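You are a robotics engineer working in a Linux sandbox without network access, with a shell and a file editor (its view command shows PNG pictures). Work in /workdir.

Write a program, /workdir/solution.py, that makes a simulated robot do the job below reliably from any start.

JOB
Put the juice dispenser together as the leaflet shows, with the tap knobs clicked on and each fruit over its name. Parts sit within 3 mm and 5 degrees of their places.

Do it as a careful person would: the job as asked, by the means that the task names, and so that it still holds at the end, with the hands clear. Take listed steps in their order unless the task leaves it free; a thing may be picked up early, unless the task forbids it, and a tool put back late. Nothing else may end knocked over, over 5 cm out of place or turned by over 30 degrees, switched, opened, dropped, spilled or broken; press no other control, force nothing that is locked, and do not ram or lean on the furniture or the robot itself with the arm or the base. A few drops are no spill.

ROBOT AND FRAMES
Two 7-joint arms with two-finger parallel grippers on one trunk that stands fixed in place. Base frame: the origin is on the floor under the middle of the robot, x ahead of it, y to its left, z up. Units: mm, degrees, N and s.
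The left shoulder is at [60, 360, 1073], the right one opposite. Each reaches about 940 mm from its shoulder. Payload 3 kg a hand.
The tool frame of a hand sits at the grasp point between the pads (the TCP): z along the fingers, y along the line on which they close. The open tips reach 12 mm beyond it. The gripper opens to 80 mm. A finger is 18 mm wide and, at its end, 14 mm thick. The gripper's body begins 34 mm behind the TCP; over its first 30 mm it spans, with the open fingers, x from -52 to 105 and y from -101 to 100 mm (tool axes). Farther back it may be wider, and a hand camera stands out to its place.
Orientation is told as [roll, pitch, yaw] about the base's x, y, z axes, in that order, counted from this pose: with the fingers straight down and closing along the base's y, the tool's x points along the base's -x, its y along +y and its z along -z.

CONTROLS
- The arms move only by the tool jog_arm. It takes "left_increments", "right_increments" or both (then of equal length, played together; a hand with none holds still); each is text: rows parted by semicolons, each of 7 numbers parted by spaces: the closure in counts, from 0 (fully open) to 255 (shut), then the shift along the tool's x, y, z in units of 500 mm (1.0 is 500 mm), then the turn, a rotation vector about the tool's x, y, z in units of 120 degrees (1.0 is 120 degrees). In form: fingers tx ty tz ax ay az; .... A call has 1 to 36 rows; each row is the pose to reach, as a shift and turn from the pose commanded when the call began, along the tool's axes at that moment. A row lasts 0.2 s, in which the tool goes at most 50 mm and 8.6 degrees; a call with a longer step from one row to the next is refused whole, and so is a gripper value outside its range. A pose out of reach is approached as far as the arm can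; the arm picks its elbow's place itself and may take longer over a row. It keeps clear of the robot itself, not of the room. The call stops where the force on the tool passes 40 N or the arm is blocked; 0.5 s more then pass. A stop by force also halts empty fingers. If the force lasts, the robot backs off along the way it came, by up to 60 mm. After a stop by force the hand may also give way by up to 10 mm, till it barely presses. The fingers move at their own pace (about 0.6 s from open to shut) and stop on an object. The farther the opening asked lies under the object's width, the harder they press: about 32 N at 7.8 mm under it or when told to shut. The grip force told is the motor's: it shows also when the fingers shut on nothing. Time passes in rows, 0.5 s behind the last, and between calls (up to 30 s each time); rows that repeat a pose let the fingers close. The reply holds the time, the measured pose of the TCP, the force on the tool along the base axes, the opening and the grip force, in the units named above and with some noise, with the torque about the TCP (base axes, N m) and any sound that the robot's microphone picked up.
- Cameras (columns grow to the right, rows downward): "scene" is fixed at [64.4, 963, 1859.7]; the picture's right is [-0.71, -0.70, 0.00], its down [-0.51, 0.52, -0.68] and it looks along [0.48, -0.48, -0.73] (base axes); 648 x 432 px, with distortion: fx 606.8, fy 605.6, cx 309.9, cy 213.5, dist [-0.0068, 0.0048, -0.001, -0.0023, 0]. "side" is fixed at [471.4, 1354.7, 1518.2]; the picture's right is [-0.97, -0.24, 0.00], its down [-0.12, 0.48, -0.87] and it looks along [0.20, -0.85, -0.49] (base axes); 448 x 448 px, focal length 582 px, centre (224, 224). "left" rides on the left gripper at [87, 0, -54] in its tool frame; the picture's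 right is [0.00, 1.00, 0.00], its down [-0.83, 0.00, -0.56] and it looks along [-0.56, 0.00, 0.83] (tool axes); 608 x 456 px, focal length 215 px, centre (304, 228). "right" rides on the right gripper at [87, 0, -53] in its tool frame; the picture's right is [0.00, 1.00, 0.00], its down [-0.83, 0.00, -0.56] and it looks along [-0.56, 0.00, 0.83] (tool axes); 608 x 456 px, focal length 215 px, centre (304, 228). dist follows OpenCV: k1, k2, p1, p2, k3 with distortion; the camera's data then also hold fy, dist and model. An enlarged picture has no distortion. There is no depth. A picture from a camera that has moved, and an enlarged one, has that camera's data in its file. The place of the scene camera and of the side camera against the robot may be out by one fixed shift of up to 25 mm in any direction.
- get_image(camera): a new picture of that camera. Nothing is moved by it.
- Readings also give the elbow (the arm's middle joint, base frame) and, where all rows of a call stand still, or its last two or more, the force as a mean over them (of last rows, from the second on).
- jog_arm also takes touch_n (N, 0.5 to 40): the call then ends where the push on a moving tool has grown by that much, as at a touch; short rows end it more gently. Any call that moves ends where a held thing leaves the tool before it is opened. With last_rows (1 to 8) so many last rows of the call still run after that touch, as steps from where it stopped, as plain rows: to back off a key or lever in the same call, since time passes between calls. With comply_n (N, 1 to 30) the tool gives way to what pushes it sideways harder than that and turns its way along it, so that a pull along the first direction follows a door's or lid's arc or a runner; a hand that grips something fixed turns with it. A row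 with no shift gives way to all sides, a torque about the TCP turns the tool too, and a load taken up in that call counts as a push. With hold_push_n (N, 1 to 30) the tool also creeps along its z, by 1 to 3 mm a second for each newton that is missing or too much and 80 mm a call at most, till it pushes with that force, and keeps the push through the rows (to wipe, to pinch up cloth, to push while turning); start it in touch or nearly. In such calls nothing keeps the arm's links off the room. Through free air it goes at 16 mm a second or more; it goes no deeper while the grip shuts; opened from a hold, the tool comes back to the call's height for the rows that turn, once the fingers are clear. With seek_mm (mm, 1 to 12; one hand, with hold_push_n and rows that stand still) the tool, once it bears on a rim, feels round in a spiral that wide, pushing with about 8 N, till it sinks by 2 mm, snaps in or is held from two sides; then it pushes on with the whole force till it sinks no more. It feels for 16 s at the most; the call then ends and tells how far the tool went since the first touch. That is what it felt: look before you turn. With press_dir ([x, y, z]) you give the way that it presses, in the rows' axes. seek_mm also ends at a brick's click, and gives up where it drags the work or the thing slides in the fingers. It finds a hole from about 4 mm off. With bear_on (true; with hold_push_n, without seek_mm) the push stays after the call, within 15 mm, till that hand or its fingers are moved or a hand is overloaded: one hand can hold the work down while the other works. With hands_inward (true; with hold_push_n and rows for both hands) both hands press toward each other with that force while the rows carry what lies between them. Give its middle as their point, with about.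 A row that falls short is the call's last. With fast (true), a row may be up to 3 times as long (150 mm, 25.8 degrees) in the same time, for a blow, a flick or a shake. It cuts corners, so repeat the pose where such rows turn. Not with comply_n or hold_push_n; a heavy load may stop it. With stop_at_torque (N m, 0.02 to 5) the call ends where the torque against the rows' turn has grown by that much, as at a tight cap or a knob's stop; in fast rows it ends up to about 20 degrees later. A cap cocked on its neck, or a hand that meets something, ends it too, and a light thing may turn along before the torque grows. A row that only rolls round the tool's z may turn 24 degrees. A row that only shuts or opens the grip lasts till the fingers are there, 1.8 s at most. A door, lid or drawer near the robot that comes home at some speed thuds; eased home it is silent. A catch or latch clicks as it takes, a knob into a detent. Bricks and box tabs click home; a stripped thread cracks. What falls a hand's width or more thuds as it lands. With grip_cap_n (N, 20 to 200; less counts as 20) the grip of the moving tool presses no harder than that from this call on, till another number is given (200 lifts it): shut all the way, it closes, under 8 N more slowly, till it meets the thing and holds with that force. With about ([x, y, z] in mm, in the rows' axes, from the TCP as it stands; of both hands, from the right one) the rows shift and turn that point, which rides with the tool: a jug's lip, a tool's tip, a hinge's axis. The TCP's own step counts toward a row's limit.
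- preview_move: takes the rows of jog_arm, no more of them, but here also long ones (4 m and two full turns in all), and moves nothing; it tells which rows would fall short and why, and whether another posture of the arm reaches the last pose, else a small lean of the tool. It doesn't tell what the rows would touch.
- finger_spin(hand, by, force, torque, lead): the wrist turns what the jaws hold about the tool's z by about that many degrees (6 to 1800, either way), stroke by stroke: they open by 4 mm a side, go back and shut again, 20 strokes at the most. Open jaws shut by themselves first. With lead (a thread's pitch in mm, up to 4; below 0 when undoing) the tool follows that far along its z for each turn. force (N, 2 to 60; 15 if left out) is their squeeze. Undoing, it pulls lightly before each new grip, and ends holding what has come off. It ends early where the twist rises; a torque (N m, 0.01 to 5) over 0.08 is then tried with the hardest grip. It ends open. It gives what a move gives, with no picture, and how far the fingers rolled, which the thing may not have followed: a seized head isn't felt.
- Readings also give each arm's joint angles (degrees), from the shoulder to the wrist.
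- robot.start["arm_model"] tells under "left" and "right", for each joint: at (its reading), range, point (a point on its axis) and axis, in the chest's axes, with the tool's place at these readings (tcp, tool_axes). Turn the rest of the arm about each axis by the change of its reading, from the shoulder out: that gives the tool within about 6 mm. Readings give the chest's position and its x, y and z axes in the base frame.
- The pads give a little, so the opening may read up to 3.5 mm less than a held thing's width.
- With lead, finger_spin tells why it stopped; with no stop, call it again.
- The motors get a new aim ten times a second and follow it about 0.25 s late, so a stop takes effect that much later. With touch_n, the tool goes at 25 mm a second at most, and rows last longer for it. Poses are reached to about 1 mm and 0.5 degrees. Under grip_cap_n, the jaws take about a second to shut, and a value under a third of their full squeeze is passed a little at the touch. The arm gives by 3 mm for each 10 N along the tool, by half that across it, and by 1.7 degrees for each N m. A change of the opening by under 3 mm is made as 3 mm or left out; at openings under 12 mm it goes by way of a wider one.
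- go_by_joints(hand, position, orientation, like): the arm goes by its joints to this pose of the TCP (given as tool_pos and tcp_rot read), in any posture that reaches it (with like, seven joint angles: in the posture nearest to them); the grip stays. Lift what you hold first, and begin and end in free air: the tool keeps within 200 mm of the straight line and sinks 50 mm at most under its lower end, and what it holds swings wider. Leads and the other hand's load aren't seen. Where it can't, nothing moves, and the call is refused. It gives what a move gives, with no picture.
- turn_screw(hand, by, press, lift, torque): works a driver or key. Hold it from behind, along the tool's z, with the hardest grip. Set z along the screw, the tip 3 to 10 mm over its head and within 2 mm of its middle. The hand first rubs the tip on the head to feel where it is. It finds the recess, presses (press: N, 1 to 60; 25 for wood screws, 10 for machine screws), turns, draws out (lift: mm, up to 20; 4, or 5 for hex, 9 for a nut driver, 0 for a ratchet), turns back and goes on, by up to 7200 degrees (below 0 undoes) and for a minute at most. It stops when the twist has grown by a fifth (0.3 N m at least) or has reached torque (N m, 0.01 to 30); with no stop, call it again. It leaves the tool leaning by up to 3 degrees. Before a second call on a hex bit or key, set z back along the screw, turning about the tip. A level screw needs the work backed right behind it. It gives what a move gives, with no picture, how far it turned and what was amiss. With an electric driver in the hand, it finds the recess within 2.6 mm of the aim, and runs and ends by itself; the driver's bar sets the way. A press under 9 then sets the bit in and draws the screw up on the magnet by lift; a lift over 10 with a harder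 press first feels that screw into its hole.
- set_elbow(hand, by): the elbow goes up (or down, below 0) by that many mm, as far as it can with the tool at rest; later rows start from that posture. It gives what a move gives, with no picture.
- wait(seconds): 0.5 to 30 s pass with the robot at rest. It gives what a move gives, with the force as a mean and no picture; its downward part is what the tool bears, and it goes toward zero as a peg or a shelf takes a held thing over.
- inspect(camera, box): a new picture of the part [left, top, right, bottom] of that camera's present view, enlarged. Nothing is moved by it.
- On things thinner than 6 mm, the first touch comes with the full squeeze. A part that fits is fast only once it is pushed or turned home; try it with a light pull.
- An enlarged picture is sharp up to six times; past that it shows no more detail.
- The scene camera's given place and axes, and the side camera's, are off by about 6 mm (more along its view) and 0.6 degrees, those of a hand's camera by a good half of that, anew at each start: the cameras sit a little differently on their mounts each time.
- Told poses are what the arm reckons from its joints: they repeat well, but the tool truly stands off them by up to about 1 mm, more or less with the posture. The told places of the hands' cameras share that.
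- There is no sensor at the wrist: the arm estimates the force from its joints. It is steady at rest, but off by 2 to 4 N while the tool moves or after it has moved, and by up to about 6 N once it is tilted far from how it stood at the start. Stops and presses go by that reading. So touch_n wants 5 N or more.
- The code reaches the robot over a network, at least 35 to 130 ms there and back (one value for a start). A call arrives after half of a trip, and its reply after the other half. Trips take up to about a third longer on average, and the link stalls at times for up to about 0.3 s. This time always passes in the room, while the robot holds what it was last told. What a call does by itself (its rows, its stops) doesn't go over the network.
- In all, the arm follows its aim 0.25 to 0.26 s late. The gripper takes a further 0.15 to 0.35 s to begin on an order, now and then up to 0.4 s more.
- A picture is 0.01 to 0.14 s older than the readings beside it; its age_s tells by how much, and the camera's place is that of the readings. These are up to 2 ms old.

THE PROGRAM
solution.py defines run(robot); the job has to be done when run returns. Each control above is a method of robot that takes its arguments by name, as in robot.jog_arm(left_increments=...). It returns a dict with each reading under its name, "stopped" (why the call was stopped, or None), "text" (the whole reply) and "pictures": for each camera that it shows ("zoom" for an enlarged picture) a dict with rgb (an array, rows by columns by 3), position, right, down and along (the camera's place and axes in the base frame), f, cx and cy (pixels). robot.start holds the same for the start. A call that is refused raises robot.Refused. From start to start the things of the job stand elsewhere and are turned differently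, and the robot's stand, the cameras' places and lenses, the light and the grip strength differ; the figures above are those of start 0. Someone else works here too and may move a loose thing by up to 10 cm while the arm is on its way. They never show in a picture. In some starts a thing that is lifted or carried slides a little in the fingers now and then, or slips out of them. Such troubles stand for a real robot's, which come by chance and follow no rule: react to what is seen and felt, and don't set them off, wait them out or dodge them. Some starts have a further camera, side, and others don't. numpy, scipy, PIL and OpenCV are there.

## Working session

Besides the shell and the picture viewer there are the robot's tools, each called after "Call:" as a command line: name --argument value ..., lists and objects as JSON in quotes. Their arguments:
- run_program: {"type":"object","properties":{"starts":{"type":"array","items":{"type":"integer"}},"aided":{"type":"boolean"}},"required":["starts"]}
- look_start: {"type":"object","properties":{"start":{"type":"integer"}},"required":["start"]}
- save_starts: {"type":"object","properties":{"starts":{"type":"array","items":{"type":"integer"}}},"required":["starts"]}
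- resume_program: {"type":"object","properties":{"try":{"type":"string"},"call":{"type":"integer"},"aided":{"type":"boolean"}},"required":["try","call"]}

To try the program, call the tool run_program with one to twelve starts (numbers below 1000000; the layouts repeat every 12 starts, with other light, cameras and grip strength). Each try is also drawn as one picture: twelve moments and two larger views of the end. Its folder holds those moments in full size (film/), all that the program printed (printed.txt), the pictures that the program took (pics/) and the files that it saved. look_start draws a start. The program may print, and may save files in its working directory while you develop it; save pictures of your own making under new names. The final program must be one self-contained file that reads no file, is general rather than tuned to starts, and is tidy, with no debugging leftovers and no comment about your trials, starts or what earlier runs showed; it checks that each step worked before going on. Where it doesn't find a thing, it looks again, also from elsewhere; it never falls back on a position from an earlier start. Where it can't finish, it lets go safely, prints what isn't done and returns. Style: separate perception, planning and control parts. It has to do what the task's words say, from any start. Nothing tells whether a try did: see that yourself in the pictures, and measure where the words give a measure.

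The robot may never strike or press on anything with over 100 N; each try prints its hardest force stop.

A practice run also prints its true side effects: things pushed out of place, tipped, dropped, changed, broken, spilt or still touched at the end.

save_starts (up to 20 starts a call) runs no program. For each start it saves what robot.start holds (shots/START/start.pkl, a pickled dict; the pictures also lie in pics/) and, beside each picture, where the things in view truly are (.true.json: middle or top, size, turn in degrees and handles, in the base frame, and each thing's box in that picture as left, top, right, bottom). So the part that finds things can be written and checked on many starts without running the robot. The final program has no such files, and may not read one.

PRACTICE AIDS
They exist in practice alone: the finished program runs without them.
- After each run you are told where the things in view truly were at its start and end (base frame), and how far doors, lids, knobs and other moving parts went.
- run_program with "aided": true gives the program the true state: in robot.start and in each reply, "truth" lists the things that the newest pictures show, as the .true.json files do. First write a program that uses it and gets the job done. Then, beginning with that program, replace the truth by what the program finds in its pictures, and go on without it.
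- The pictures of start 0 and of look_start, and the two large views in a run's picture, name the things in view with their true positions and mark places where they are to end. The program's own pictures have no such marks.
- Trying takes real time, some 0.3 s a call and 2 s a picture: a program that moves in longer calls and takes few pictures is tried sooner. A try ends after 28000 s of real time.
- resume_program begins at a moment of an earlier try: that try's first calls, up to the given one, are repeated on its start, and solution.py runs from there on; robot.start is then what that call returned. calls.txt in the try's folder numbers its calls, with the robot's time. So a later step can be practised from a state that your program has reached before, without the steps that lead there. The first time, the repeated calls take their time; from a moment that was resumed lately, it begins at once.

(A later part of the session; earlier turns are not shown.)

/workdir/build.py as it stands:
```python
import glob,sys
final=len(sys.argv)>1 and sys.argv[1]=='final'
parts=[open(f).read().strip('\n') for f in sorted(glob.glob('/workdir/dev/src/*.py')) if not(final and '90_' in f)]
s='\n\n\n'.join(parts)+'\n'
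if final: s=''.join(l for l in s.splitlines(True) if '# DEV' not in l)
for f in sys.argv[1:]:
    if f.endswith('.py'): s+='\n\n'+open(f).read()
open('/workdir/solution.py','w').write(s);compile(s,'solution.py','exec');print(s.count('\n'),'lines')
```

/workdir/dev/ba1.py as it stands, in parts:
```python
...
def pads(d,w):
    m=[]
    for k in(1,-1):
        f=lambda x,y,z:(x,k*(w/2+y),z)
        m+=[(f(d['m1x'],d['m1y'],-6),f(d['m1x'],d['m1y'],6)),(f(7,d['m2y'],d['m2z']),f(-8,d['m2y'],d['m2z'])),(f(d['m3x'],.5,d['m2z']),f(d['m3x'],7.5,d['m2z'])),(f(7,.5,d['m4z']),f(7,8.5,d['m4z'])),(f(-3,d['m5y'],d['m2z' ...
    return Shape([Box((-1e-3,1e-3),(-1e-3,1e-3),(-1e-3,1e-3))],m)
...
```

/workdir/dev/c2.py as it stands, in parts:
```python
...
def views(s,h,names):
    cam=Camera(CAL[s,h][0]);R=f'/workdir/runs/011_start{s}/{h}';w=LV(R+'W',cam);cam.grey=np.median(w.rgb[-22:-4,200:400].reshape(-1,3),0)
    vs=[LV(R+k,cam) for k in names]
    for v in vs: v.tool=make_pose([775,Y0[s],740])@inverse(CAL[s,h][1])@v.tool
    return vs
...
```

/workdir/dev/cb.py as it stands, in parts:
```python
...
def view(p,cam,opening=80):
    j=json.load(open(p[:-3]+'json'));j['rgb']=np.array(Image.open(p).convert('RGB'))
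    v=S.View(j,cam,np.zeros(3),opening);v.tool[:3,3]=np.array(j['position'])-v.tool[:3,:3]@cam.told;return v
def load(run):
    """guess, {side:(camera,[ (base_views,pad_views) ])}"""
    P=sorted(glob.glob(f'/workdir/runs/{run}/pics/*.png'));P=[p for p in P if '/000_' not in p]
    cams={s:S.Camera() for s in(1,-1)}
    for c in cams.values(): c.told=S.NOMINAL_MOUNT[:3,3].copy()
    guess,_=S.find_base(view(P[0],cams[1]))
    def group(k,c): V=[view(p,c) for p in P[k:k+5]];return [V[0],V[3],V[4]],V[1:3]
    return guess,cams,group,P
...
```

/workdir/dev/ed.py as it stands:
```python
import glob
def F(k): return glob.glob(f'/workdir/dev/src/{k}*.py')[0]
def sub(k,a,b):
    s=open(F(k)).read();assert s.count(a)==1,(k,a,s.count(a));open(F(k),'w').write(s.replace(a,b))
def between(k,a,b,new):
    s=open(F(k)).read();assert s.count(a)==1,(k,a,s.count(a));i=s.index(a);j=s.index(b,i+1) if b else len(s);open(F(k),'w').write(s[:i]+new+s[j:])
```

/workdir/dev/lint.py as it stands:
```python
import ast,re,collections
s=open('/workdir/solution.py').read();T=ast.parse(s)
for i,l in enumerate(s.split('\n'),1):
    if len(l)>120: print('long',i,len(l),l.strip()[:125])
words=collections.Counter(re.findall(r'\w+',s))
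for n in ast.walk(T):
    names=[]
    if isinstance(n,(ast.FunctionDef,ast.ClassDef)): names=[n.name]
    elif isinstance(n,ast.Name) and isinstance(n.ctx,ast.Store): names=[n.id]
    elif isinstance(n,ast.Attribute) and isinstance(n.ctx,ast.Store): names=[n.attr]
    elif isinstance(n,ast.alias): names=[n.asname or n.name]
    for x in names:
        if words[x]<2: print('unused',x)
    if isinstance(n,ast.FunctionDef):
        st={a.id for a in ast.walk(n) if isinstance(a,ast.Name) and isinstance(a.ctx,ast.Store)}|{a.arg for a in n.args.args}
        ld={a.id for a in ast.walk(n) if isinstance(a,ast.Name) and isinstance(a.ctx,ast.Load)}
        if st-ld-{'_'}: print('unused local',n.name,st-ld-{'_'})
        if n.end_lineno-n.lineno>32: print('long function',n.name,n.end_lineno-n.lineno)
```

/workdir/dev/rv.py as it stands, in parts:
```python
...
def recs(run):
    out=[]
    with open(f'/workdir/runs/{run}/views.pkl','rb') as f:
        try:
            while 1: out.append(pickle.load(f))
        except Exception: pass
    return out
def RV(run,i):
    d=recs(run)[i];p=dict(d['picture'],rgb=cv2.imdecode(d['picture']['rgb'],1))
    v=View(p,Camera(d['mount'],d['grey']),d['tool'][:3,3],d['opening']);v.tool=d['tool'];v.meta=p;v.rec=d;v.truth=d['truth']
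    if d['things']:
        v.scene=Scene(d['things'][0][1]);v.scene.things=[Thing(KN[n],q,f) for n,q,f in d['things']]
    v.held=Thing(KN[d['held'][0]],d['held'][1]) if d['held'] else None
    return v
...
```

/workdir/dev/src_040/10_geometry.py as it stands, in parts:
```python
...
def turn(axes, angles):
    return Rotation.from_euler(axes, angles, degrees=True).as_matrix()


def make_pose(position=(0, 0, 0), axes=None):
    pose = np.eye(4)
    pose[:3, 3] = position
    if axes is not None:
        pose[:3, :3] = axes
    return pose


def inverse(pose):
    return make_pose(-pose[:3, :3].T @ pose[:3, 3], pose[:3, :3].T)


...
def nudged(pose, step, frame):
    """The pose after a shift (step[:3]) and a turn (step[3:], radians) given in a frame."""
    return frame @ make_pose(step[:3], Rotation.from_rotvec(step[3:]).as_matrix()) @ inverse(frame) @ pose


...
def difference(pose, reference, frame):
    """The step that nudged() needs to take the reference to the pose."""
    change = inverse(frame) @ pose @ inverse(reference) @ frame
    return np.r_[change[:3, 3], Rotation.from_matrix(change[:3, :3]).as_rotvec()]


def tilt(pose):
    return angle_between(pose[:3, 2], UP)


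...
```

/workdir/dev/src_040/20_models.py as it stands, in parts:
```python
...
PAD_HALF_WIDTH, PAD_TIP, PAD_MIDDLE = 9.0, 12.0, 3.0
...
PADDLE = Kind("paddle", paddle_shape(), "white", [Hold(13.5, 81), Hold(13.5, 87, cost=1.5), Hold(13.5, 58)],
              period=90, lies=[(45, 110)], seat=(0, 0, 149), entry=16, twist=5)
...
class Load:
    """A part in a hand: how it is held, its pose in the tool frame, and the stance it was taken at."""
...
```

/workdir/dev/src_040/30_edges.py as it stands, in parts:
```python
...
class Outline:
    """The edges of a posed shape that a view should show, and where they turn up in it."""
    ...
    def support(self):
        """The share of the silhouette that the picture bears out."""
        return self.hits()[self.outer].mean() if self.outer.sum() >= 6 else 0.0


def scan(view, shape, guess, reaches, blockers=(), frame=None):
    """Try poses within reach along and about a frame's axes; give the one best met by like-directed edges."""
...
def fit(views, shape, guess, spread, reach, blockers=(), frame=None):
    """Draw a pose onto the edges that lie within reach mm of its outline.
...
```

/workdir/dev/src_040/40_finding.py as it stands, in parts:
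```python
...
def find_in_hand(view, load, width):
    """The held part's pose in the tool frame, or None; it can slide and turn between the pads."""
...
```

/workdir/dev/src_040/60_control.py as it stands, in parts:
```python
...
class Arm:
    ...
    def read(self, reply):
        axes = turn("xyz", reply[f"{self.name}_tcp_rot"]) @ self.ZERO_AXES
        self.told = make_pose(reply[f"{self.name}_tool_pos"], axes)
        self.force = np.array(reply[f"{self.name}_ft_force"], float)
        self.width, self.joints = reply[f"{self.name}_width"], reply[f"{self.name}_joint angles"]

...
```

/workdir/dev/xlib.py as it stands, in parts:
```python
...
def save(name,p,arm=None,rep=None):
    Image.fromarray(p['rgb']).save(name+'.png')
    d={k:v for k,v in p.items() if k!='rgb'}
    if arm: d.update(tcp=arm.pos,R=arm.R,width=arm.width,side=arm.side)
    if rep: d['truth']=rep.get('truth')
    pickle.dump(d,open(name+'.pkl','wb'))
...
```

View /tmp/m.png

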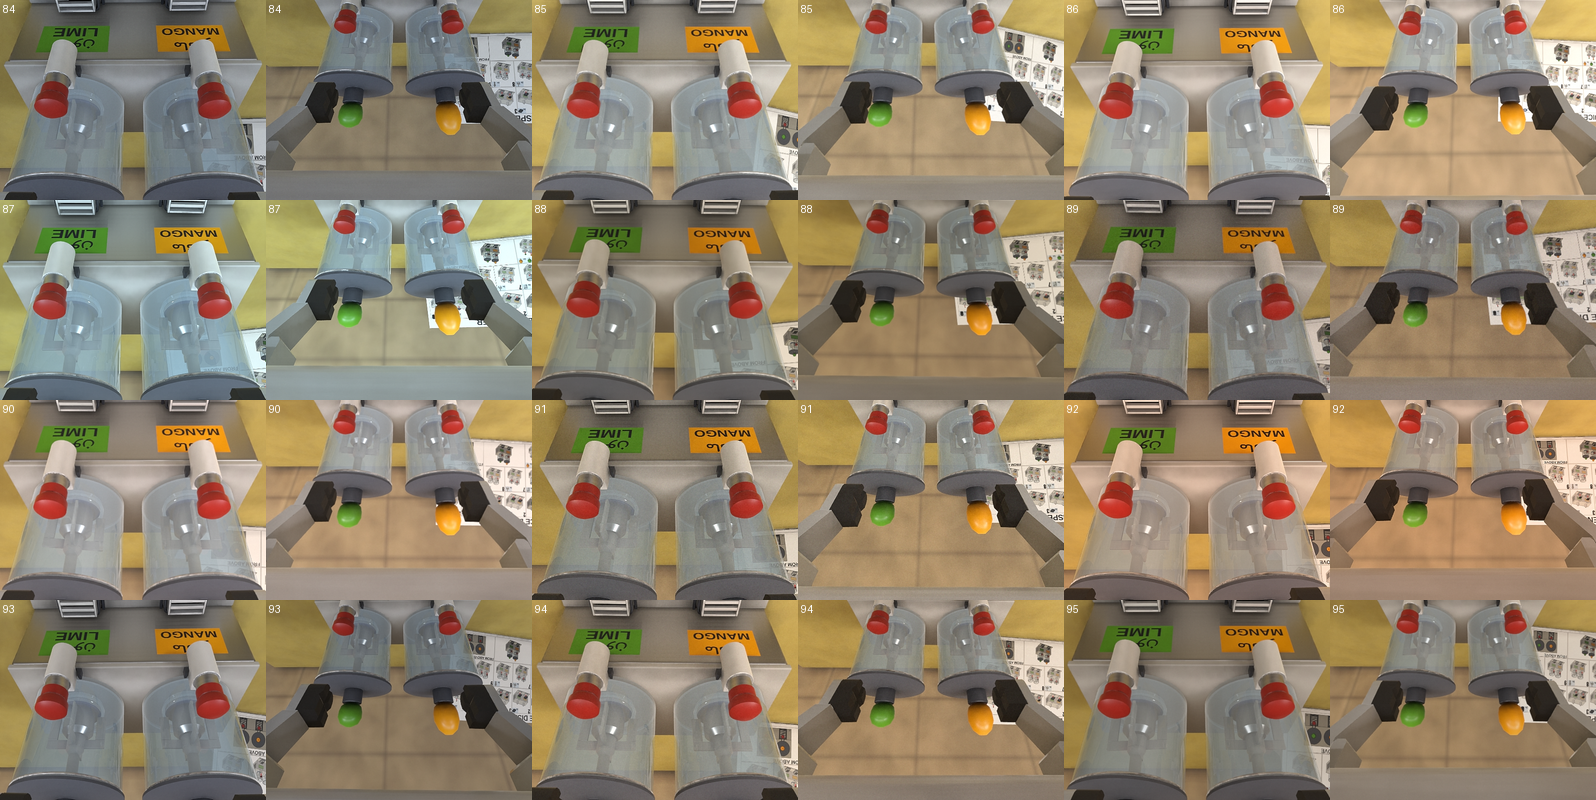

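```bash
cd /workdir; python3 - <<'EOF'
import glob
from PIL import Image,ImageDraw
P=sorted(glob.glob('/workdir/runs/041_start90/pics/*.png'))
L=[l.split() for l in open('/workdir/runs/041_start90/calls.txt')]
I=[l[0] for l in L if l[3] in('inspect','get_image')]
P=P[4:];print(len(P),len(I))
sel=list(range(62,74));w,h=400,300
M=Image.new('RGB',(w*4,h*3))
for k,i in enumerate(sel):
    im=Image.open(P[i]).convert('RGB').resize((w,h),Image.LANCZOS);ImageDraw.Draw(im).text((3,3),f'{i} call {I[i]}',fill=(255,0,0));M.paste(im,(k%4*w,k//4*h))
M.save('/tmp/m2.png')
EOF
grep -n -A14 "def paddle_shape" dev/src/20_models.py; grep -n -A24 "def find_in_hand" dev/src/40_finding.py; grep -n -A22 "def gap" dev/src/40_finding.py;  grep -n -A22 "def carrier_offset" dev/src/40_finding.py; grep -n -A12 "def centred" dev/src/*.py
```

```text
112 112
49:def paddle_shape():
50-    solids = [Lathe([(0, 48), (7.3, 48), (7.3, 31), (11, 31), (11, 49.5), (7, 54.5), (7, 97.5), (5, 100), (0, 100)])]
51-    for side, (inner, heights) in itertools.product((1, -1), [(10, (34, 46)), (24, (0, 35))]):
52-        radial = (side * inner, side * 36)
53-        solids += [Box(radial, (-1.5, 1.5), heights), Box((-1.5, 1.5), radial, heights)]
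54-    return Shape(solids)
55-
56-
57-def bowl_shape():
58-    glass = Lathe([(28, 0), (60, 0), (60, 125), (57, 125), (57, 6), (28, 6)], opaque=False)
59-    tap = [Lathe([(6.8, 0), (13, 0), (13, 44), (8.3, 44), (6.8, 42.5)], TAP_AXIS), Box((-84, -59), (-6, 6), (0, 22))]
60-    return Shape([glass] + tap, [Ring(60.7, 123.3), Ring(57.9, 123.3), Ring(60, 5), Ring(28, 6)] + tap)
61-
62-
63-def turned(*profile):
131:def find_in_hand(view, load, width):
132-    """The held part's pose in the tool frame, or None; it can slide and turn between the pads."""
133-    shape, frame = load.kind.shape, view.tool @ make_pose([0, 0, PAD_MIDDLE])
134-    if load.kind.soft:
135-        shape = Squashed(shape, load.grip[1, :3], width / load.hold.width)
136-    peg_hidden = load.kind in FRUITS and shape.hides(-UP[None], to_local(load.grip, view.camera.mount[:3, 3]), 0)[0]
137-    swing, best, best_support = 0 if peg_hidden else 20, None, 0.15
138-    for across, along, pivot in ((0, 0.5, 0), (0, 10, swing), (8, 10, swing)):
139-        pose = scan(view, shape, view.tool @ load.grip, [across, 0, along, 0, pivot, 0], frame=frame)
140-        pose = fit([view], shape, pose, [0.1 + across / 4, 0.1, 2, 0.2, 0.3 + pivot / 5, 0.2], 1.5, frame=frame)
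141-        support = Outline(view, shape, pose).support()
142-        log("    hand", round(support, 2), brief(inverse(view.tool) @ pose, load.grip))  # DEV
143-        if support > best_support + 0.1:
144-            best, best_support = inverse(view.tool) @ pose, support
145-    return best
146-
147-
148-def blank_out(mask, view, things, glass=False):
149-    """Clear a mask where the hand or these things show; their glass counts only if asked for."""
150-    for shape, pose in [(jaws_shape(view.opening), view.tool), *((thing.kind.shape, thing.pose) for thing in things)]:
151-        for solid in shape.solids:
152-            if solid.opaque or glass:
153-                pixels = np.clip(view.project(to_world(pose, solid.skin(15))), -2e4, 2e4)
154-                cv2.fillConvexPoly(mask, cv2.convexHull(pixels.round().astype(np.int32)), 0)
155-    return mask
423:    def gap(self, view, kind, seat):
424-        """How far above its seat a part shows, or None if it does not show there."""
425-        blockers = self.blockers(seat[:3, 3])
426-        give = 0.3 if kind.tight else 2
427-        poses = [fit([view], kind.shape, shifted(seat, gap * UP), [give, give, 1, 2, 2, 0], 2, blockers)
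428-                 for gap in range(0, kind.entry + 4 if kind.tight else 1, 4)]
429-        poses.append(settle(view, kind, seat, blockers, 1 + give))
430-        gaps = np.array([pose[2, 3] - seat[2, 3] for pose in poses]) * (kind.tight > 0)
431-        supports = np.array([Outline(view, kind.shape, pose, blockers).support() for pose in poses])
432-        log("  seat", np.round(gaps, 1), np.round(supports, 2))  # DEV
433-        merits = supports - 0.1 * (gaps > 3)
434-        return gaps[merits.argmax()] if merits.max() > 0.48 else None
435-
436-    def holes(self, kind):
437-        """The poses at which a part of this kind can stand in a block."""
438-        return [block.pose @ make_pose([x, 0, kind.stand]) for block in self.of(BLOCK) for x in (-22, 22) if kind.stand]
439-
440-    def seeds(self, view, kind):
441-        """Rough poses at which a thing of this kind may stand."""
442-        if kind is BOWL:
443-            rims = circle_centres(view, 59.3, self.table + 123.3, 4)
444-            return [pose for centre in rims for pose in tap_turns(view, make_pose([*centre, self.table]))]
445-        rest = make_pose((self.table + kind.stand) * UP)
416:    def carrier_offset(self, view, kind, seat, held):
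417-        """How far the part that bears a seat stands off its place, as a mean of what is seen and expected."""
418-        carrier = min(self.of(CARRIERS[kind]), key=lambda thing: np.linalg.norm(thing.middle - seat[:3, 3]))
419-        blockers = self.blockers(seat[:3, 3], carrier) + [held]
420-        pose = fit([view], carrier.kind.shape, carrier.pose, [1.5, 1.5, 0, 0, 0, 0], 2.5, blockers)
421-        return 0.7 * (pose[:3, 3] - carrier.pose[:3, 3])
422-
423-    def gap(self, view, kind, seat):
424-        """How far above its seat a part shows, or None if it does not show there."""
425-        blockers = self.blockers(seat[:3, 3])
426-        give = 0.3 if kind.tight else 2
427-        poses = [fit([view], kind.shape, shifted(seat, gap * UP), [give, give, 1, 2, 2, 0], 2, blockers)
428-                 for gap in range(0, kind.entry + 4 if kind.tight else 1, 4)]
429-        poses.append(settle(view, kind, seat, blockers, 1 + give))
430-        gaps = np.array([pose[2, 3] - seat[2, 3] for pose in poses]) * (kind.tight > 0)
431-        supports = np.array([Outline(view, kind.shape, pose, blockers).support() for pose in poses])
432-        log("  seat", np.round(gaps, 1), np.round(supports, 2))  # DEV
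433-        merits = supports - 0.1 * (gaps > 3)
434-        return gaps[merits.argmax()] if merits.max() > 0.48 else None
435-
436-    def holes(self, kind):
437-        """The poses at which a part of this kind can stand in a block."""
438-        return [block.pose @ make_pose([x, 0, kind.stand]) for block in self.of(BLOCK) for x in (-22, 22) if kind.stand]
dev/src/40_finding.py:125:def centred(grip, hold):
dev/src/40_finding.py-126-    """A part's pose in the tool frame once the closing jaws have pushed it to their middle."""
dev/src/40_finding.py-127-    aside = to_world(grip, [0, 0, hold.tip + PAD_HALF_WIDTH])[1]
dev/src/40_finding.py-128-    return grip if hold.rough else shifted(grip, [0, np.sign(aside) * hold.aside - aside, 0])
dev/src/40_finding.py-129-
dev/src/40_finding.py-130-
dev/src/40_finding.py-131-def find_in_hand(view, load, width):
dev/src/40_finding.py-132-    """The held part's pose in the tool frame, or None; it can slide and turn between the pads."""
dev/src/40_finding.py-133-    shape, frame = load.kind.shape, view.tool @ make_pose([0, 0, PAD_MIDDLE])
dev/src/40_finding.py-134-    if load.kind.soft:
dev/src/40_finding.py-135-        shape = Squashed(shape, load.grip[1, :3], width / load.hold.width)
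dev/src/40_finding.py-136-    peg_hidden = load.kind in FRUITS and shape.hides(-UP[None], to_local(load.grip, view.camera.mount[:3, 3]), 0)[0]
dev/src/40_finding.py-137-    swing, best, best_support = 0 if peg_hidden else 20, None, 0.15
```

View /tmp/m2.png

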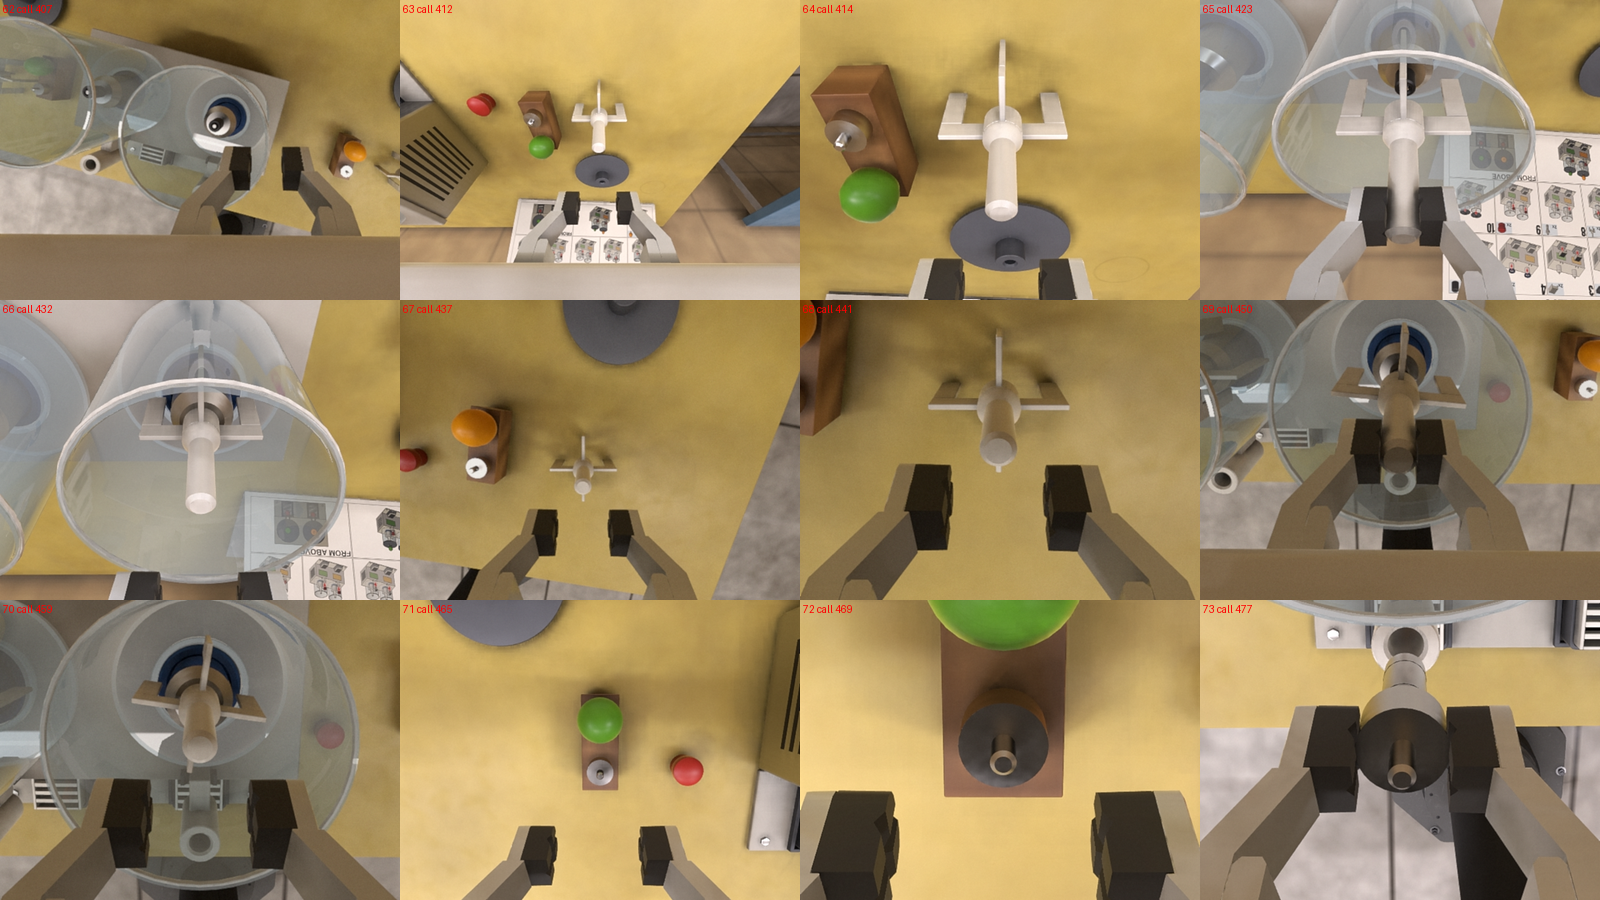

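```bash
cd /workdir && grep -n -A26 "^def scan" dev/src/30_edges.py; grep -n -A36 "^def fit(" dev/src/30_edges.py; cat dev/ih.py; sed -n 12,30p dev/rv.py; sed -n 8,14p dev/dv.py; ls runs/*/views.pkl | wc -l; ls -la runs/039_start80/views.pkl runs/034_*/views.pkl
```

```text
163:def scan(view, shape, guess, reaches, blockers=(), frame=None):
164-    """Try poses within reach along and about a frame's axes; give the one best met by like-directed edges."""
165-    outline = Outline(view, shape, guess, blockers)
166-    if not len(outline.points):
167-        return guess
168-    frame = make_pose(to_world(guess, shape.middle)) if frame is None else frame
169-    ticks = np.linspace(-1, 1, (65, 31, 17)[np.count_nonzero(reaches) - 1])
170-    steps = lattice(*(ticks * reach if reach else [0] for reach in np.r_[reaches[:3], np.radians(reaches[3:])]))
171-    some = slice(None, None, len(outline.points) // 200 + 1)
172-    points = to_local(frame, outline.points[some]) @ Rotation.from_rotvec(-steps[:, 3:]).as_matrix()
173-    pixels = view.project(to_world(frame, points + steps[:, None, :3]))
174-    grain = cv2.GaussianBlur(view.grain, (0, 0), max(1.4 * max(reaches[:3]) * outline.scale / len(ticks), 1.0))
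175-    merit = (sample(grain, pixels) * outline.grain[some]).sum((1, 2))
176-    return nudged(guess, steps[merit.argmax()], frame)
177-
178-
179-def fit(views, shape, guess, spread, reach, blockers=(), frame=None):
180-    """Draw a pose onto the edges that lie within reach mm of its outline.
181-
182-    spread gives how far it may plausibly shift along and turn about the frame's three axes.
183-    """
184-    frame = make_pose(to_world(guess, shape.middle)) if frame is None else frame
185-    firmness = 1 / np.maximum(np.r_[spread[:3], np.radians(spread[3:])], 1e-6) ** 2
186-    pose = guess
187-    for share in (1, 1, 0.6, 0.4, 0.25, 0):
188-        matrix, vector = np.diag(firmness), -firmness * difference(pose, guess, frame)
189-        for view in views:
179:def fit(views, shape, guess, spread, reach, blockers=(), frame=None):
180-    """Draw a pose onto the edges that lie within reach mm of its outline.
181-
182-    spread gives how far it may plausibly shift along and turn about the frame's three axes.
183-    """
184-    frame = make_pose(to_world(guess, shape.middle)) if frame is None else frame
185-    firmness = 1 / np.maximum(np.r_[spread[:3], np.radians(spread[3:])], 1e-6) ** 2
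186-    pose = guess
187-    for share in (1, 1, 0.6, 0.4, 0.25, 0):
188-        matrix, vector = np.diag(firmness), -firmness * difference(pose, guess, frame)
189-        for view in views:
190-            outline = Outline(view, shape, pose, blockers)
191-            pixels = int(max(share * reach, 0.5) * outline.scale) + 2
192-            offsets, weights = outline.match(pixels)
193-            weights = weights / (1 + (3 * offsets / pixels) ** 2) / max(1.0, 0.5 * outline.scale) ** 2
194-            jacobian = outline.jacobian(frame)
195-            matrix += jacobian.T @ (weights[:, None] * jacobian)
196-            vector += jacobian.T @ (weights * offsets)
197-        pose = nudged(pose, np.linalg.solve(matrix, vector), frame)
198-    return pose
import re,sys,glob,numpy as np
for f in sorted(glob.glob(f'/workdir/runs/{sys.argv[1]}*/log.txt')):
    for l in open(f):
        if m:=re.search(r'===== (.*)$',l.strip()): k=m[1];first=True
        elif m:=re.search(r'  # (\d+)',l): i=int(m[1])
        elif (sys.argv[2] if len(sys.argv)>2 else 'in hand') in l and first:
            first=False;v=[np.array(x.split(),float) for x in re.findall(r'\[(.*?)\]',l)];t=re.search(r'tilt (\d+)',l)
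            if abs(v[0]).max()>1.6 or abs(v[1]).max()>2.5 or (len(v)>2 and (abs(v[2]).max()>1.9 or int(t[1])>2)): print(f.split('/')[3],k,i,re.sub(' +',' ',l.strip()))
def RV(run,i):
    d=recs(run)[i];p=dict(d['picture'],rgb=cv2.imdecode(d['picture']['rgb'],1))
    v=View(p,Camera(d['mount'],d['grey']),d['tool'][:3,3],d['opening']);v.tool=d['tool'];v.meta=p;v.rec=d;v.truth=d['truth']
    if d['things']:
        v.scene=Scene(d['things'][0][1]);v.scene.things=[Thing(KN[n],q,f) for n,q,f in d['things']]
    v.held=Thing(KN[d['held'][0]],d['held'][1]) if d['held'] else None
    return v
def over(v):
    it=[(t.kind.shape,t.pose) for t in getattr(v,'scene',Scene(np.eye(4))).things]
    if v.held: it.append((v.held.kind.shape,v.tool@v.held.pose))
    im=v.meta['rgb'].copy()
    for sh,pose in it:
        o=Outline(v,sh,pose,[b for b in it if b[1] is not pose])
        for p,f in zip(o.pixels,o.outer): cv2.circle(im,(int(p[0]*8),int(p[1]*8)),6,(255,0,255) if f else (0,255,255),-1,cv2.LINE_AA,3)
    return im
if sys.argv[0].endswith('rv.py'):
    ims=[];raw='raw' in sys.argv
    for a in sys.argv[1:]:
        if a=='raw': continue
def LV(n,cam):
    p=ld(n);v=View(p,cam,p['tcp'],p['width']);v.truth=p.get('truth');v.meta=p;return v
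def draw(v,items,k=1,blockers=()):
    im=cv2.resize(np.clip(v.rgb,0,255).astype(np.uint8),None,fx=k,fy=k,interpolation=cv2.INTER_CUBIC)
    for sh,pose in items:
        o=Outline(v,sh,pose,blockers)
        for p,f in zip(o.pixels,o.outer): cv2.circle(im,(int(round(((p[0]+.5)*k-.5)*8)),int(round(((p[1]+.5)*k-.5)*8))),7,(255,0,255) if f else (0,255,255),-1,cv2.LINE_AA,3)
34
-rw-r--r-- 1 agent agent 36394663 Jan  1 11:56 runs/034_start65/views.pkl
-rw-r--r-- 1 agent agent 36251706 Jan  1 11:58 runs/034_start68/views.pkl
-rw-r--r-- 1 agent agent 39763084 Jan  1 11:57 runs/034_start71/views.pkl
-rw-r--r-- 1 agent agent 45750363 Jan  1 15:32 runs/039_start80/views.pkl
```

```bash
cd /workdir && python3 - <<'EOF'
exec(open('/workdir/dev/ed.py').read())
sub('40','''        pose = scan(view, shape, view.tool @ load.grip, [across, 0, along, 0, pivot, 0], frame=frame)
''','''        pose = scan(view, shape, view.tool @ load.grip, [across, 0, along, 0, pivot, 0], frame=frame)
        if load.kind is PADDLE:
            pose = scan(view, shape, pose, [0, 0, 0, 0, 0, 25], frame=pose)
''')
sub('40','''"""The held part's pose in the tool frame, or None; it can slide and turn between the pads."""''',
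'''"""The held part's pose in the tool frame, or None; it can slide and tip between the pads, and a paddle can spin."""''')
EOF
awk 'length>120' dev/src/40_finding.py
cat > dev/sp.py <<'EOF'
exec(open('/workdir/dev/rv.py').read())
rng=np.random.default_rng(0);E=[]
for f in sorted(glob.glob('/workdir/runs/0[23]*/views.pkl')):
    run=f.split('/')[3]
    try: R=recs(run)
    except Exception: continue
    for i,d in enumerate(R):
        if d['held'] and d['held'][0]=='paddle' and tilt(d['tool']@d['held'][1])<20:
            v=RV(run,i);g=d['held'][1];L=lambda g:Load(PADDLE,PADDLE.holds[0],g,None)
            g0=find_in_hand(v,L(g),v.opening)
            if g0 is None: print(run,i,'none');continue
            own=np.degrees(difference(g0,g,g)[3:]);row=[]
            for spin,piv in ((9,0),(-15,0),(8,6),(-6,-10)):
                h=nudged(g0@make_pose(axes=turn('z',spin)),[0,0,0,0,np.radians(piv),0],make_pose([0,0,PAD_MIDDLE]))
                r=find_in_hand(v,L(h),v.opening);e=difference(r,g0,g0) if r is not None else np.full(6,9.)
                row.append((round(np.linalg.norm(e[:3]),1),round(np.degrees(e[5]),1)))
            E.append([own[2],*[x for r in row for x in r]])
            if abs(own[2])>2 or max(r[0] for r in row)>1.5 or max(abs(r[1]) for r in row)>2: print(run,i,np.round(own,1),np.array(row).tolist())
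E=np.abs(E);print(len(E),np.median(E,0),np.percentile(E,90,0),sep='\n')
EOF
time python3 dev/sp.py
```

```text
        log("    likeness", kind.name, np.round(likeness(view, kind, pose, blockers), 2), brief(pose, thing.pose))  # DEV
            log("  found", kind.name, round(best_merit, 2), np.round(best.middle), round(tilt(best.pose)), truth_error(kind, best.pose))  # DEV
            log("    fallen", round(merit, 2), np.round(to_world(pose, kind.shape.middle)), round(tilt(pose)), truth_error(kind, pose))  # DEV
022_start20 67 [0.1 0.1 0.1] [[0.0, -0.1], [0.0, -0.0], [4.4, -1.0], [0.1, -0.1]]
022_start20 68 [-0.3 -0.   0.1] [[0.1, -0.1], [0.1, -0.0], [4.0, -0.1], [4.1, -0.1]]
022_start20 73 [ 0.  -0.2 -0.1] [[0.2, -0.1], [0.1, -0.0], [0.1, 0.0], [4.4, 0.1]]
022_start22 71 [ 0.1 -0.1  0.1] [[0.0, -0.1], [0.0, -0.0], [9.1, 8.8], [1.0, -0.2]]
022_start22 72 [ 0. -0. -0.] [[0.0, -0.1], [0.0, -0.0], [4.5, 0.2], [0.1, -0.1]]
022_start22 76 [ 0.3  0.1 -5.2] [[0.1, 0.2], [0.1, 0.0], [7.0, 7.6], [0.1, 0.1]]
022_start22 77 [ 0.6  0.2 -4.7] [[0.2, -0.1], [0.2, -0.0], [2.4, 0.3], [3.5, 0.2]]
028_start38 69 [ 0.1 -0.2  0. ] [[0.1, -0.1], [0.0, -0.0], [0.1, -0.1], [3.5, 0.1]]
028_start40 80 [-0.   0.   0.1] [[0.2, 0.1], [0.2, -0.0], [0.1, 0.1], [2.0, 0.1]]
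028_start41 61 [-0.1  0.1 -0.1] [[0.1, 0.1], [0.0, -0.0], [6.2, 0.0], [0.1, 0.1]]
028_start41 65 [0.1 0.  0. ] [[0.1, 0.1], [0.0, -0.0], [0.1, 0.2], [3.0, -5.1]]
028_start46 61 [ 0.   0.1 -0. ] [[0.1, -0.1], [0.3, -0.0], [0.2, 0.1], [4.6, 0.1]]
028_start46 65 [-0.3 -0.   0. ] [[0.1, -0.1], [0.1, -0.0], [6.8, 0.1], [0.1, 0.1]]
028_start47 64 [ 0.   0.1 -0.1] [[0.0, 0.1], [0.0, -0.1], [2.9, -0.0], [0.0, 0.0]]
028_start47 68 [-0.   0.   0.1] [[0.0, -0.1], [0.0, -0.0], [0.0, -0.1], [2.5, 0.1]]
032_start53 68 [0.2 0.  0.1] [[0.0, -0.1], [0.1, -0.0], [0.1, 0.1], [1.7, 0.1]]
034_start65 67 [0.3 0.1 4.5] [[0.1, -0.1], [0.1, -0.1], [0.2, -0.2], [0.1, -0.2]]
039_start80 63 [-0.1  0.2 -0. ] [[0.0, -0.1], [0.1, -0.0], [3.9, -0.2], [0.0, -0.1]]
039_start80 67 [ 0.2  0.  -0. ] [[0.1, -0.1], [0.0, -0.1], [3.0, 5.5], [3.2, -0.2]]
039_start82 69 [ 0.2  0.2 -0.1] [[0.1, 0.1], [0.0, -0.1], [3.6, 0.0], [0.1, 0.0]]
34
[0.07 0.1  0.1  0.   0.   0.2  0.1  0.1  0.1 ]
[0.43 0.17 0.1  0.1  0.1  5.69 0.79 3.5  0.2 ]
real	0m48.123s
user	0m45.274s
sys	0m3.152s
```

```bash
cd /workdir && cat > dev/sp2.py <<'EOF'
exec(open('/workdir/dev/rv.py').read())
def variant(mode):
    def f(view, load, width):
        shape, frame = load.kind.shape, view.tool @ make_pose([0, 0, PAD_MIDDLE])
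        best, bs = None, .15
        spin=lambda p: scan(view, shape, p, [0,0,0,0,0,25], frame=p)
        for across, along, pivot in ((0, 0.5, 0), (0, 10, 20), (8, 10, 20)):
            slide=lambda p: scan(view, shape, p, [across, 0, along, 0, pivot, 0], frame=frame)
            pose=view.tool @ load.grip
            for m in mode: pose=(spin if m=='s' else slide)(pose)
            pose = fit([view], shape, pose, [0.1 + across / 4, 0.1, 2, 0.2, 0.3 + pivot / 5, 0.2], 1.5, frame=frame)
            s = Outline(view, shape, pose).support()
            if s > bs + 0.1: best, bs = inverse(view.tool) @ pose, s
        return best
    return f
V=[]
for f in sorted(glob.glob('/workdir/runs/0[23]*/views.pkl')):
    run=f.split('/')[3]
    for i,d in enumerate(recs(run)):
        if d['held'] and d['held'][0]=='paddle' and tilt(d['tool']@d['held'][1])<20:
            v=RV(run,i);V.append((v,find_in_hand(v,Load(PADDLE,PADDLE.holds[0],d['held'][1],None),v.opening)))
C=((0,0,0),(9,0,0),(0,6,0),(0,-10,0),(0,0,5),(8,6,0),(-6,-10,0),(7,0,5))
print(C)
for mode in ('p','ps','psp','sps'):
    F=variant(mode);out=[]
    for spin,piv,sl in C:
        E=[]
        for v,g0 in V:
            h=nudged(g0@make_pose([0,0,sl],turn('z',spin)),[0,0,0,0,np.radians(piv),0],make_pose([0,0,PAD_MIDDLE]))
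            r=F(v,Load(PADDLE,PADDLE.holds[0],h,None),v.opening)
            if r is None: E.append([9,9]);continue
            e=difference(r,g0,g0@make_pose([0,0,31]));E.append([np.linalg.norm(e[:2]),abs(np.degrees(e[5]))])
        E=np.array(E);out.append(f'{(E[:,0]>1.5).sum()}/{(E[:,1]>3).sum()}')
    print(mode.ljust(4),*out,flush=True)
EOF
time python3 dev/sp2.py
```

```text
((0, 0, 0), (9, 0, 0), (0, 6, 0), (0, -10, 0), (0, 0, 5), (8, 6, 0), (-6, -10, 0), (7, 0, 5))
p    0/0 15/34 0/0 0/0 0/0 34/34 33/34 3/34
ps   0/0 0/0 0/0 0/0 0/0 4/3 1/1 0/0
psp  0/0 0/0 0/0 0/0 0/0 3/3 1/1 0/0
sps  0/0 0/0 23/14 7/7 0/0 7/7 9/9 0/0
real	5m15.773s
user	4m57.664s
sys	0m22.733s
```

```bash
cd /workdir && python3 build.py
```

```text
2408 lines
```

Call:
run_program --starts '[90,94]' --aided true

```text
start 90: the program ran to its end; ended at 1414 s after 750 calls; force stops 0; side effects: none; picture: runs/042_start90/film.png
truly, at the start (base frame, mm): drip pan middle [612.0, 320.0, 751.0], turned -89.0 degrees; drip grid middle [626.0, 403.0, 754.0], turned -73.0 degrees; bowl seal middle [593.0, 502.0, 746.0], turned -87.0 degrees; paddle bearing middle [688.0, 558.0, 748.0], turned -112.0 degrees; dispenser bowl middle [826.0, 340.0, 802.0], turned -90.0 degrees; stirring paddle middle [716.0, 492.0, 790.0], turned -91.0 degrees; bowl lid middle [881.0, 494.0, 756.0], turned -73.0 degrees; tap piston middle [713.0, 405.0, 769.0], turned -90.0 degrees; mango topper middle [757.0, -205.0, 787.0], turned -90.0 degrees; drip pan middle [612.0, -103.0, 751.0], turned -109.0 degrees; drip grid middle [640.0, -188.0, 754.0], turned -94.0 degrees; bowl seal middle [607.0, -275.0, 746.0], turned -70.0 degrees; paddle bearing middle [655.0, -405.0, 748.0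], turned -100.0 degrees; dispenser bowl middle [826.0, -140.0, 802.0], turned -90.0 degrees; stirring paddle middle [732.0, -318.0, 790.0], turned -80.0 degrees; bowl lid middle [911.0, -326.0, 756.0], turned -118.0 degrees
truly, at the end (base frame, mm): drip pan middle [661.0, 171.0, 757.0], turned -90.0 degrees; drip grid middle [661.0, 171.0, 764.0], turned -90.0 degrees; bowl seal middle [776.0, 172.0, 876.0], turned -103.0 degrees; paddle bearing middle [775.0, 172.0, 928.0], turned -117.0 degrees; dispenser bowl middle [751.0, 172.0, 932.0], turned -90.0 degrees; stirring paddle middle [775.0, 172.0, 939.0], turned -89.0 degrees; bowl lid middle [775.0, 171.0, 1004.0], turned -104.0 degrees; tap piston middle [680.0, 173.0, 909.0], turned -90.0 degrees; mango topper middle [775.0, 171.0, 1032.0], turned -75.0 degrees; drip pan middle [659.0, 29.0, 757.0], turned -90.0 degrees; drip grid middle [659.0, 28.0, 764.0], turned -90.0 degrees; bowl seal middle [775.0, 28.0, 876.0], turned -54.0 degrees; dispenser bowl middle [751.0, 27.0, 932.0], turned -90.0 degrees; stirring paddle middle [775.0, 28.0, 939.0], turned -90.0 degrees; bowl lid middle [774.0, 27.0, 1004.0], turned -89.0 degrees; tap piston middle [680.0, 28.0, 909.0], turned -104.0 degrees
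drip grid: it slipped out of the fingers
drip grid: it is no longer where it was

start 94: the program ran to its end; ended at 1204 s after 674 calls; force stops 0; side effects: none; picture: runs/042_start94/film.png
truly, at the start (base frame, mm): drip pan middle [635.0, 192.0, 751.0], turned -93.0 degrees; drip grid middle [631.0, 269.0, 754.0], turned -88.0 degrees; bowl seal middle [611.0, 355.0, 746.0], turned -92.0 degrees; paddle bearing middle [574.0, 436.0, 748.0], turned -58.0 degrees; dispenser bowl middle [826.0, 240.0, 802.0], turned -90.0 degrees; stirring paddle middle [704.0, 432.0, 790.0], turned -85.0 degrees; bowl lid middle [873.0, 413.0, 756.0], turned -101.0 degrees; tap piston middle [713.0, 305.0, 769.0], turned -90.0 degrees; mango topper middle [757.0, -305.0, 787.0], turned -90.0 degrees; drip pan middle [633.0, -229.0, 751.0], turned -90.0 degrees; drip grid middle [637.0, -312.0, 754.0], turned -90.0 degrees; bowl seal middle [597.0, -392.0, 746.0], turned -84.0 degrees; paddle bearing middle [674.0, -366.0, 748.0], turned -121.0 degrees; dispenser bowl middle [826.0, -240.0, 802.0], turned -90.0 degrees; stirring paddle middle [714.0, -441.0, 790.0], turned -84.0 degrees; bowl lid middle [844.0, -431.0, 756.0], turned -94.0 degrees
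truly, at the end (base frame, mm): drip pan middle [659.0, 72.0, 757.0], turned -90.0 degrees; drip grid middle [659.0, 72.0, 764.0], turned -90.0 degrees; bowl seal middle [775.0, 72.0, 876.0], turned -92.0 degrees; paddle bearing middle [775.0, 72.0, 928.0], turned -74.0 degrees; dispenser bowl middle [750.0, 73.0, 932.0], turned -89.0 degrees; stirring paddle middle [775.0, 72.0, 939.0], turned -90.0 degrees; bowl lid middle [773.0, 73.0, 1004.0], turned -116.0 degrees; tap piston middle [679.0, 72.0, 908.0], turned -85.0 degrees; mango topper middle [773.0, 73.0, 1032.0], turned -60.0 degrees; drip pan middle [659.0, -72.0, 757.0], turned -90.0 degrees; drip grid middle [658.0, -71.0, 764.0], turned -90.0 degrees; bowl seal middle [775.0, -72.0, 876.0], turned -86.0 degrees; paddle bearing middle [775.0, -72.0, 929.0], turned -132.0 degrees; dispenser bowl middle [751.0, -72.0, 932.0], turned -90.0 degrees; stirring paddle middle [775.0, -71.0, 940.0], turned 0.0 degrees; bowl lid middle [774.0, -72.0, 1004.0], turned -64.0 degrees
```

```bash
cd /workdir && cp dev/solution_040.py solution.py; for r in runs/042_*; do echo $r; grep -E " base |=====|above|left d|drift" $r/log.txt | sed -E 's/above \[[^]]*\]/above/; s/ +/ /g; s/ r\[.*\]$//; s/left d [-0-9.e]*/left/' | awk '/=====/{printf "\n"} {$1=""; printf "%s", $0}' | cut -c1-230 | grep -E "base|bearing|bowl|paddle|lid|mango|lime"; done
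```

```text
runs/042_start90
 base 1 [774.74 99.11 739.59] -0.09 [195.63 184.21 176.25] base -1 [774.75 99.03 739.61] -0.07 [155.29 145.39 132.67]
 ===== bearing 1 drift d[0. 0. 0.] above | truth [0.2 0.9 0.4] tilt 0 yaw -113.0 left | truth [0.2 0.9 0.4] tilt 0 yaw -117.0
 ===== bearing -1 drift d[0. 0. 0.] above | truth [ 0.4 -1.1 0.4] tilt 0 yaw -84.0 left | truth [ 0.4 -0.1 0.4] tilt 0 yaw -79.0
 ===== bowl 1 drift d[0. 0. 0.] above | truth [-0.8 1.9 -0.6] tilt 0 yaw -90.0 left | truth [0.2 0.9 0.4] tilt 0 yaw -90.0
 ===== bowl -1 drift d[0. 0. 0.] above | truth [ 0.4 -1.1 -1.6] tilt 0 yaw -89.0 left | truth [ 0.4 -0.1 0.4] tilt 0 yaw -90.0
 ===== paddle 1 drift d[ 0. 0. -0.] above | truth [ 0.2 0.9 -0.6] tilt 0 yaw -90.0 left | truth [0.2 0.9 0.4] tilt 0 yaw -89.0
 ===== paddle -1 drift d[ 0. 0. -0.] above | truth [0.4 0.9 0.4] tilt 0 yaw -90.0 left | truth [0.4 0.9 0.4] tilt 0 yaw -90.0
 ===== lid 1 drift d[0. 0. 0.] above | truth [ 0.2 -0.1 0.4] tilt 0 yaw -104.0 left | truth [0.2 0.9 0.4] tilt 0 yaw -104.0
 ===== lid -1 drift d[0. 0. 0.] above | truth [ 0.4 -0.1 0.4] tilt 0 yaw -89.0 left | truth [-0.6 -0.1 0.4] tilt 0 yaw -89.0
 ===== mango 1 drift d[0.1 0.4 0. ] above | truth [0.2 0.9 0.4] tilt 0 yaw -75.0 left | truth [ 0.2 -0.1 0.4] tilt 0 yaw -75.0
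 ===== lime -1 drift d[-0.4 -0.7 0. ] above left
runs/042_start94
 base 1 [774.9 0.78 739.11] 0.19 [172.77 160.91 147.47] base -1 [775.11 1.07 741.17] 0.27 [178.08 170.28 160.99]
 ===== bearing 1 drift d[0. 0. 0.] above | truth [ 0.3 0.1 -0.1] tilt 0 yaw -73.0 left | truth [ 0.3 -0.9 -0.1] tilt 0 yaw -74.0
 ===== bearing -1 drift d[ 0. -0. 0.] above | truth [-0.3 1.1 -1.1] tilt 0 yaw -121.0 left | truth [-0.3 -0.9 0.9] tilt 0 yaw -132.0
 ===== bowl 1 drift d[0. 0. 0.] above | truth [-0.7 0.2 -1.1] tilt 0 yaw -90.0 left | truth [ 0.3 0.2 -0.1] tilt 0 yaw -90.0
 ===== bowl -1 drift d[ 0. -0. 0.] above | truth [-0.3 0.2 -1.1] tilt 0 yaw -89.0 left | truth [ 0.7 0.2 -0.1] tilt 0 yaw -90.0
 ===== paddle 1 drift d[ 0. 0. -0.] above | truth [ 0.3 0.1 -1.1] tilt 0 yaw -90.0 left | truth [ 0.3 -0.9 -0.1] tilt 0 yaw -90.0
 ===== paddle -1 drift d[ 0. -0. -0.] above | truth [-1.3 1.1 -1.1] tilt 0 yaw 1.0 left | truth [-0.3 0.1 0.9] tilt 0 yaw 0.0
 ===== lid 1 drift d[ 0. 0. -0.] above | truth [-0.7 0.1 -0.1] tilt 0 yaw -116.0 left | truth [-0.7 -0.9 -0.1] tilt 0 yaw -116.0
 ===== lid -1 drift d[ 0. -0. -0.] above | truth [-0.3 0.1 -0.1] tilt 0 yaw -64.0 left | truth [-0.3 0.1 -0.1] tilt 0 yaw -64.0
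 ===== mango 1 drift d[-0.1 -0.2 -0. ] above | truth [-1.7 1.1 -1.1] tilt 0 yaw -60.0 left | truth [-1.7 0.1 -0.1] tilt 0 yaw -60.0
 ===== lime -1 drift d[-0.5 0.1 0. ] above left
```

```bash
cd /workdir && python3 build.py final && cp solution.py dev/solution_043.py && rm -rf dev/src_043 && cp -r dev/src dev/src_043 && diff dev/solution_040.py solution.py; python3 dev/lint.py; awk 'length>120' solution.py | wc -l; grep -c "DEV" solution.py
```

```text
2308 lines
871c871
<     """The held part's pose in the tool frame, or None; it can slide and turn between the pads."""
---
>     """The held part's pose in the tool frame, or None; it can slide and tip between the pads, and a paddle can spin."""
878a879,880
>         if load.kind is PADDLE:
>             pose = scan(view, shape, pose, [0, 0, 0, 0, 0, 25], frame=pose)
unused local outline {'eye'}
unused local outline {'eye'}
0
0
```

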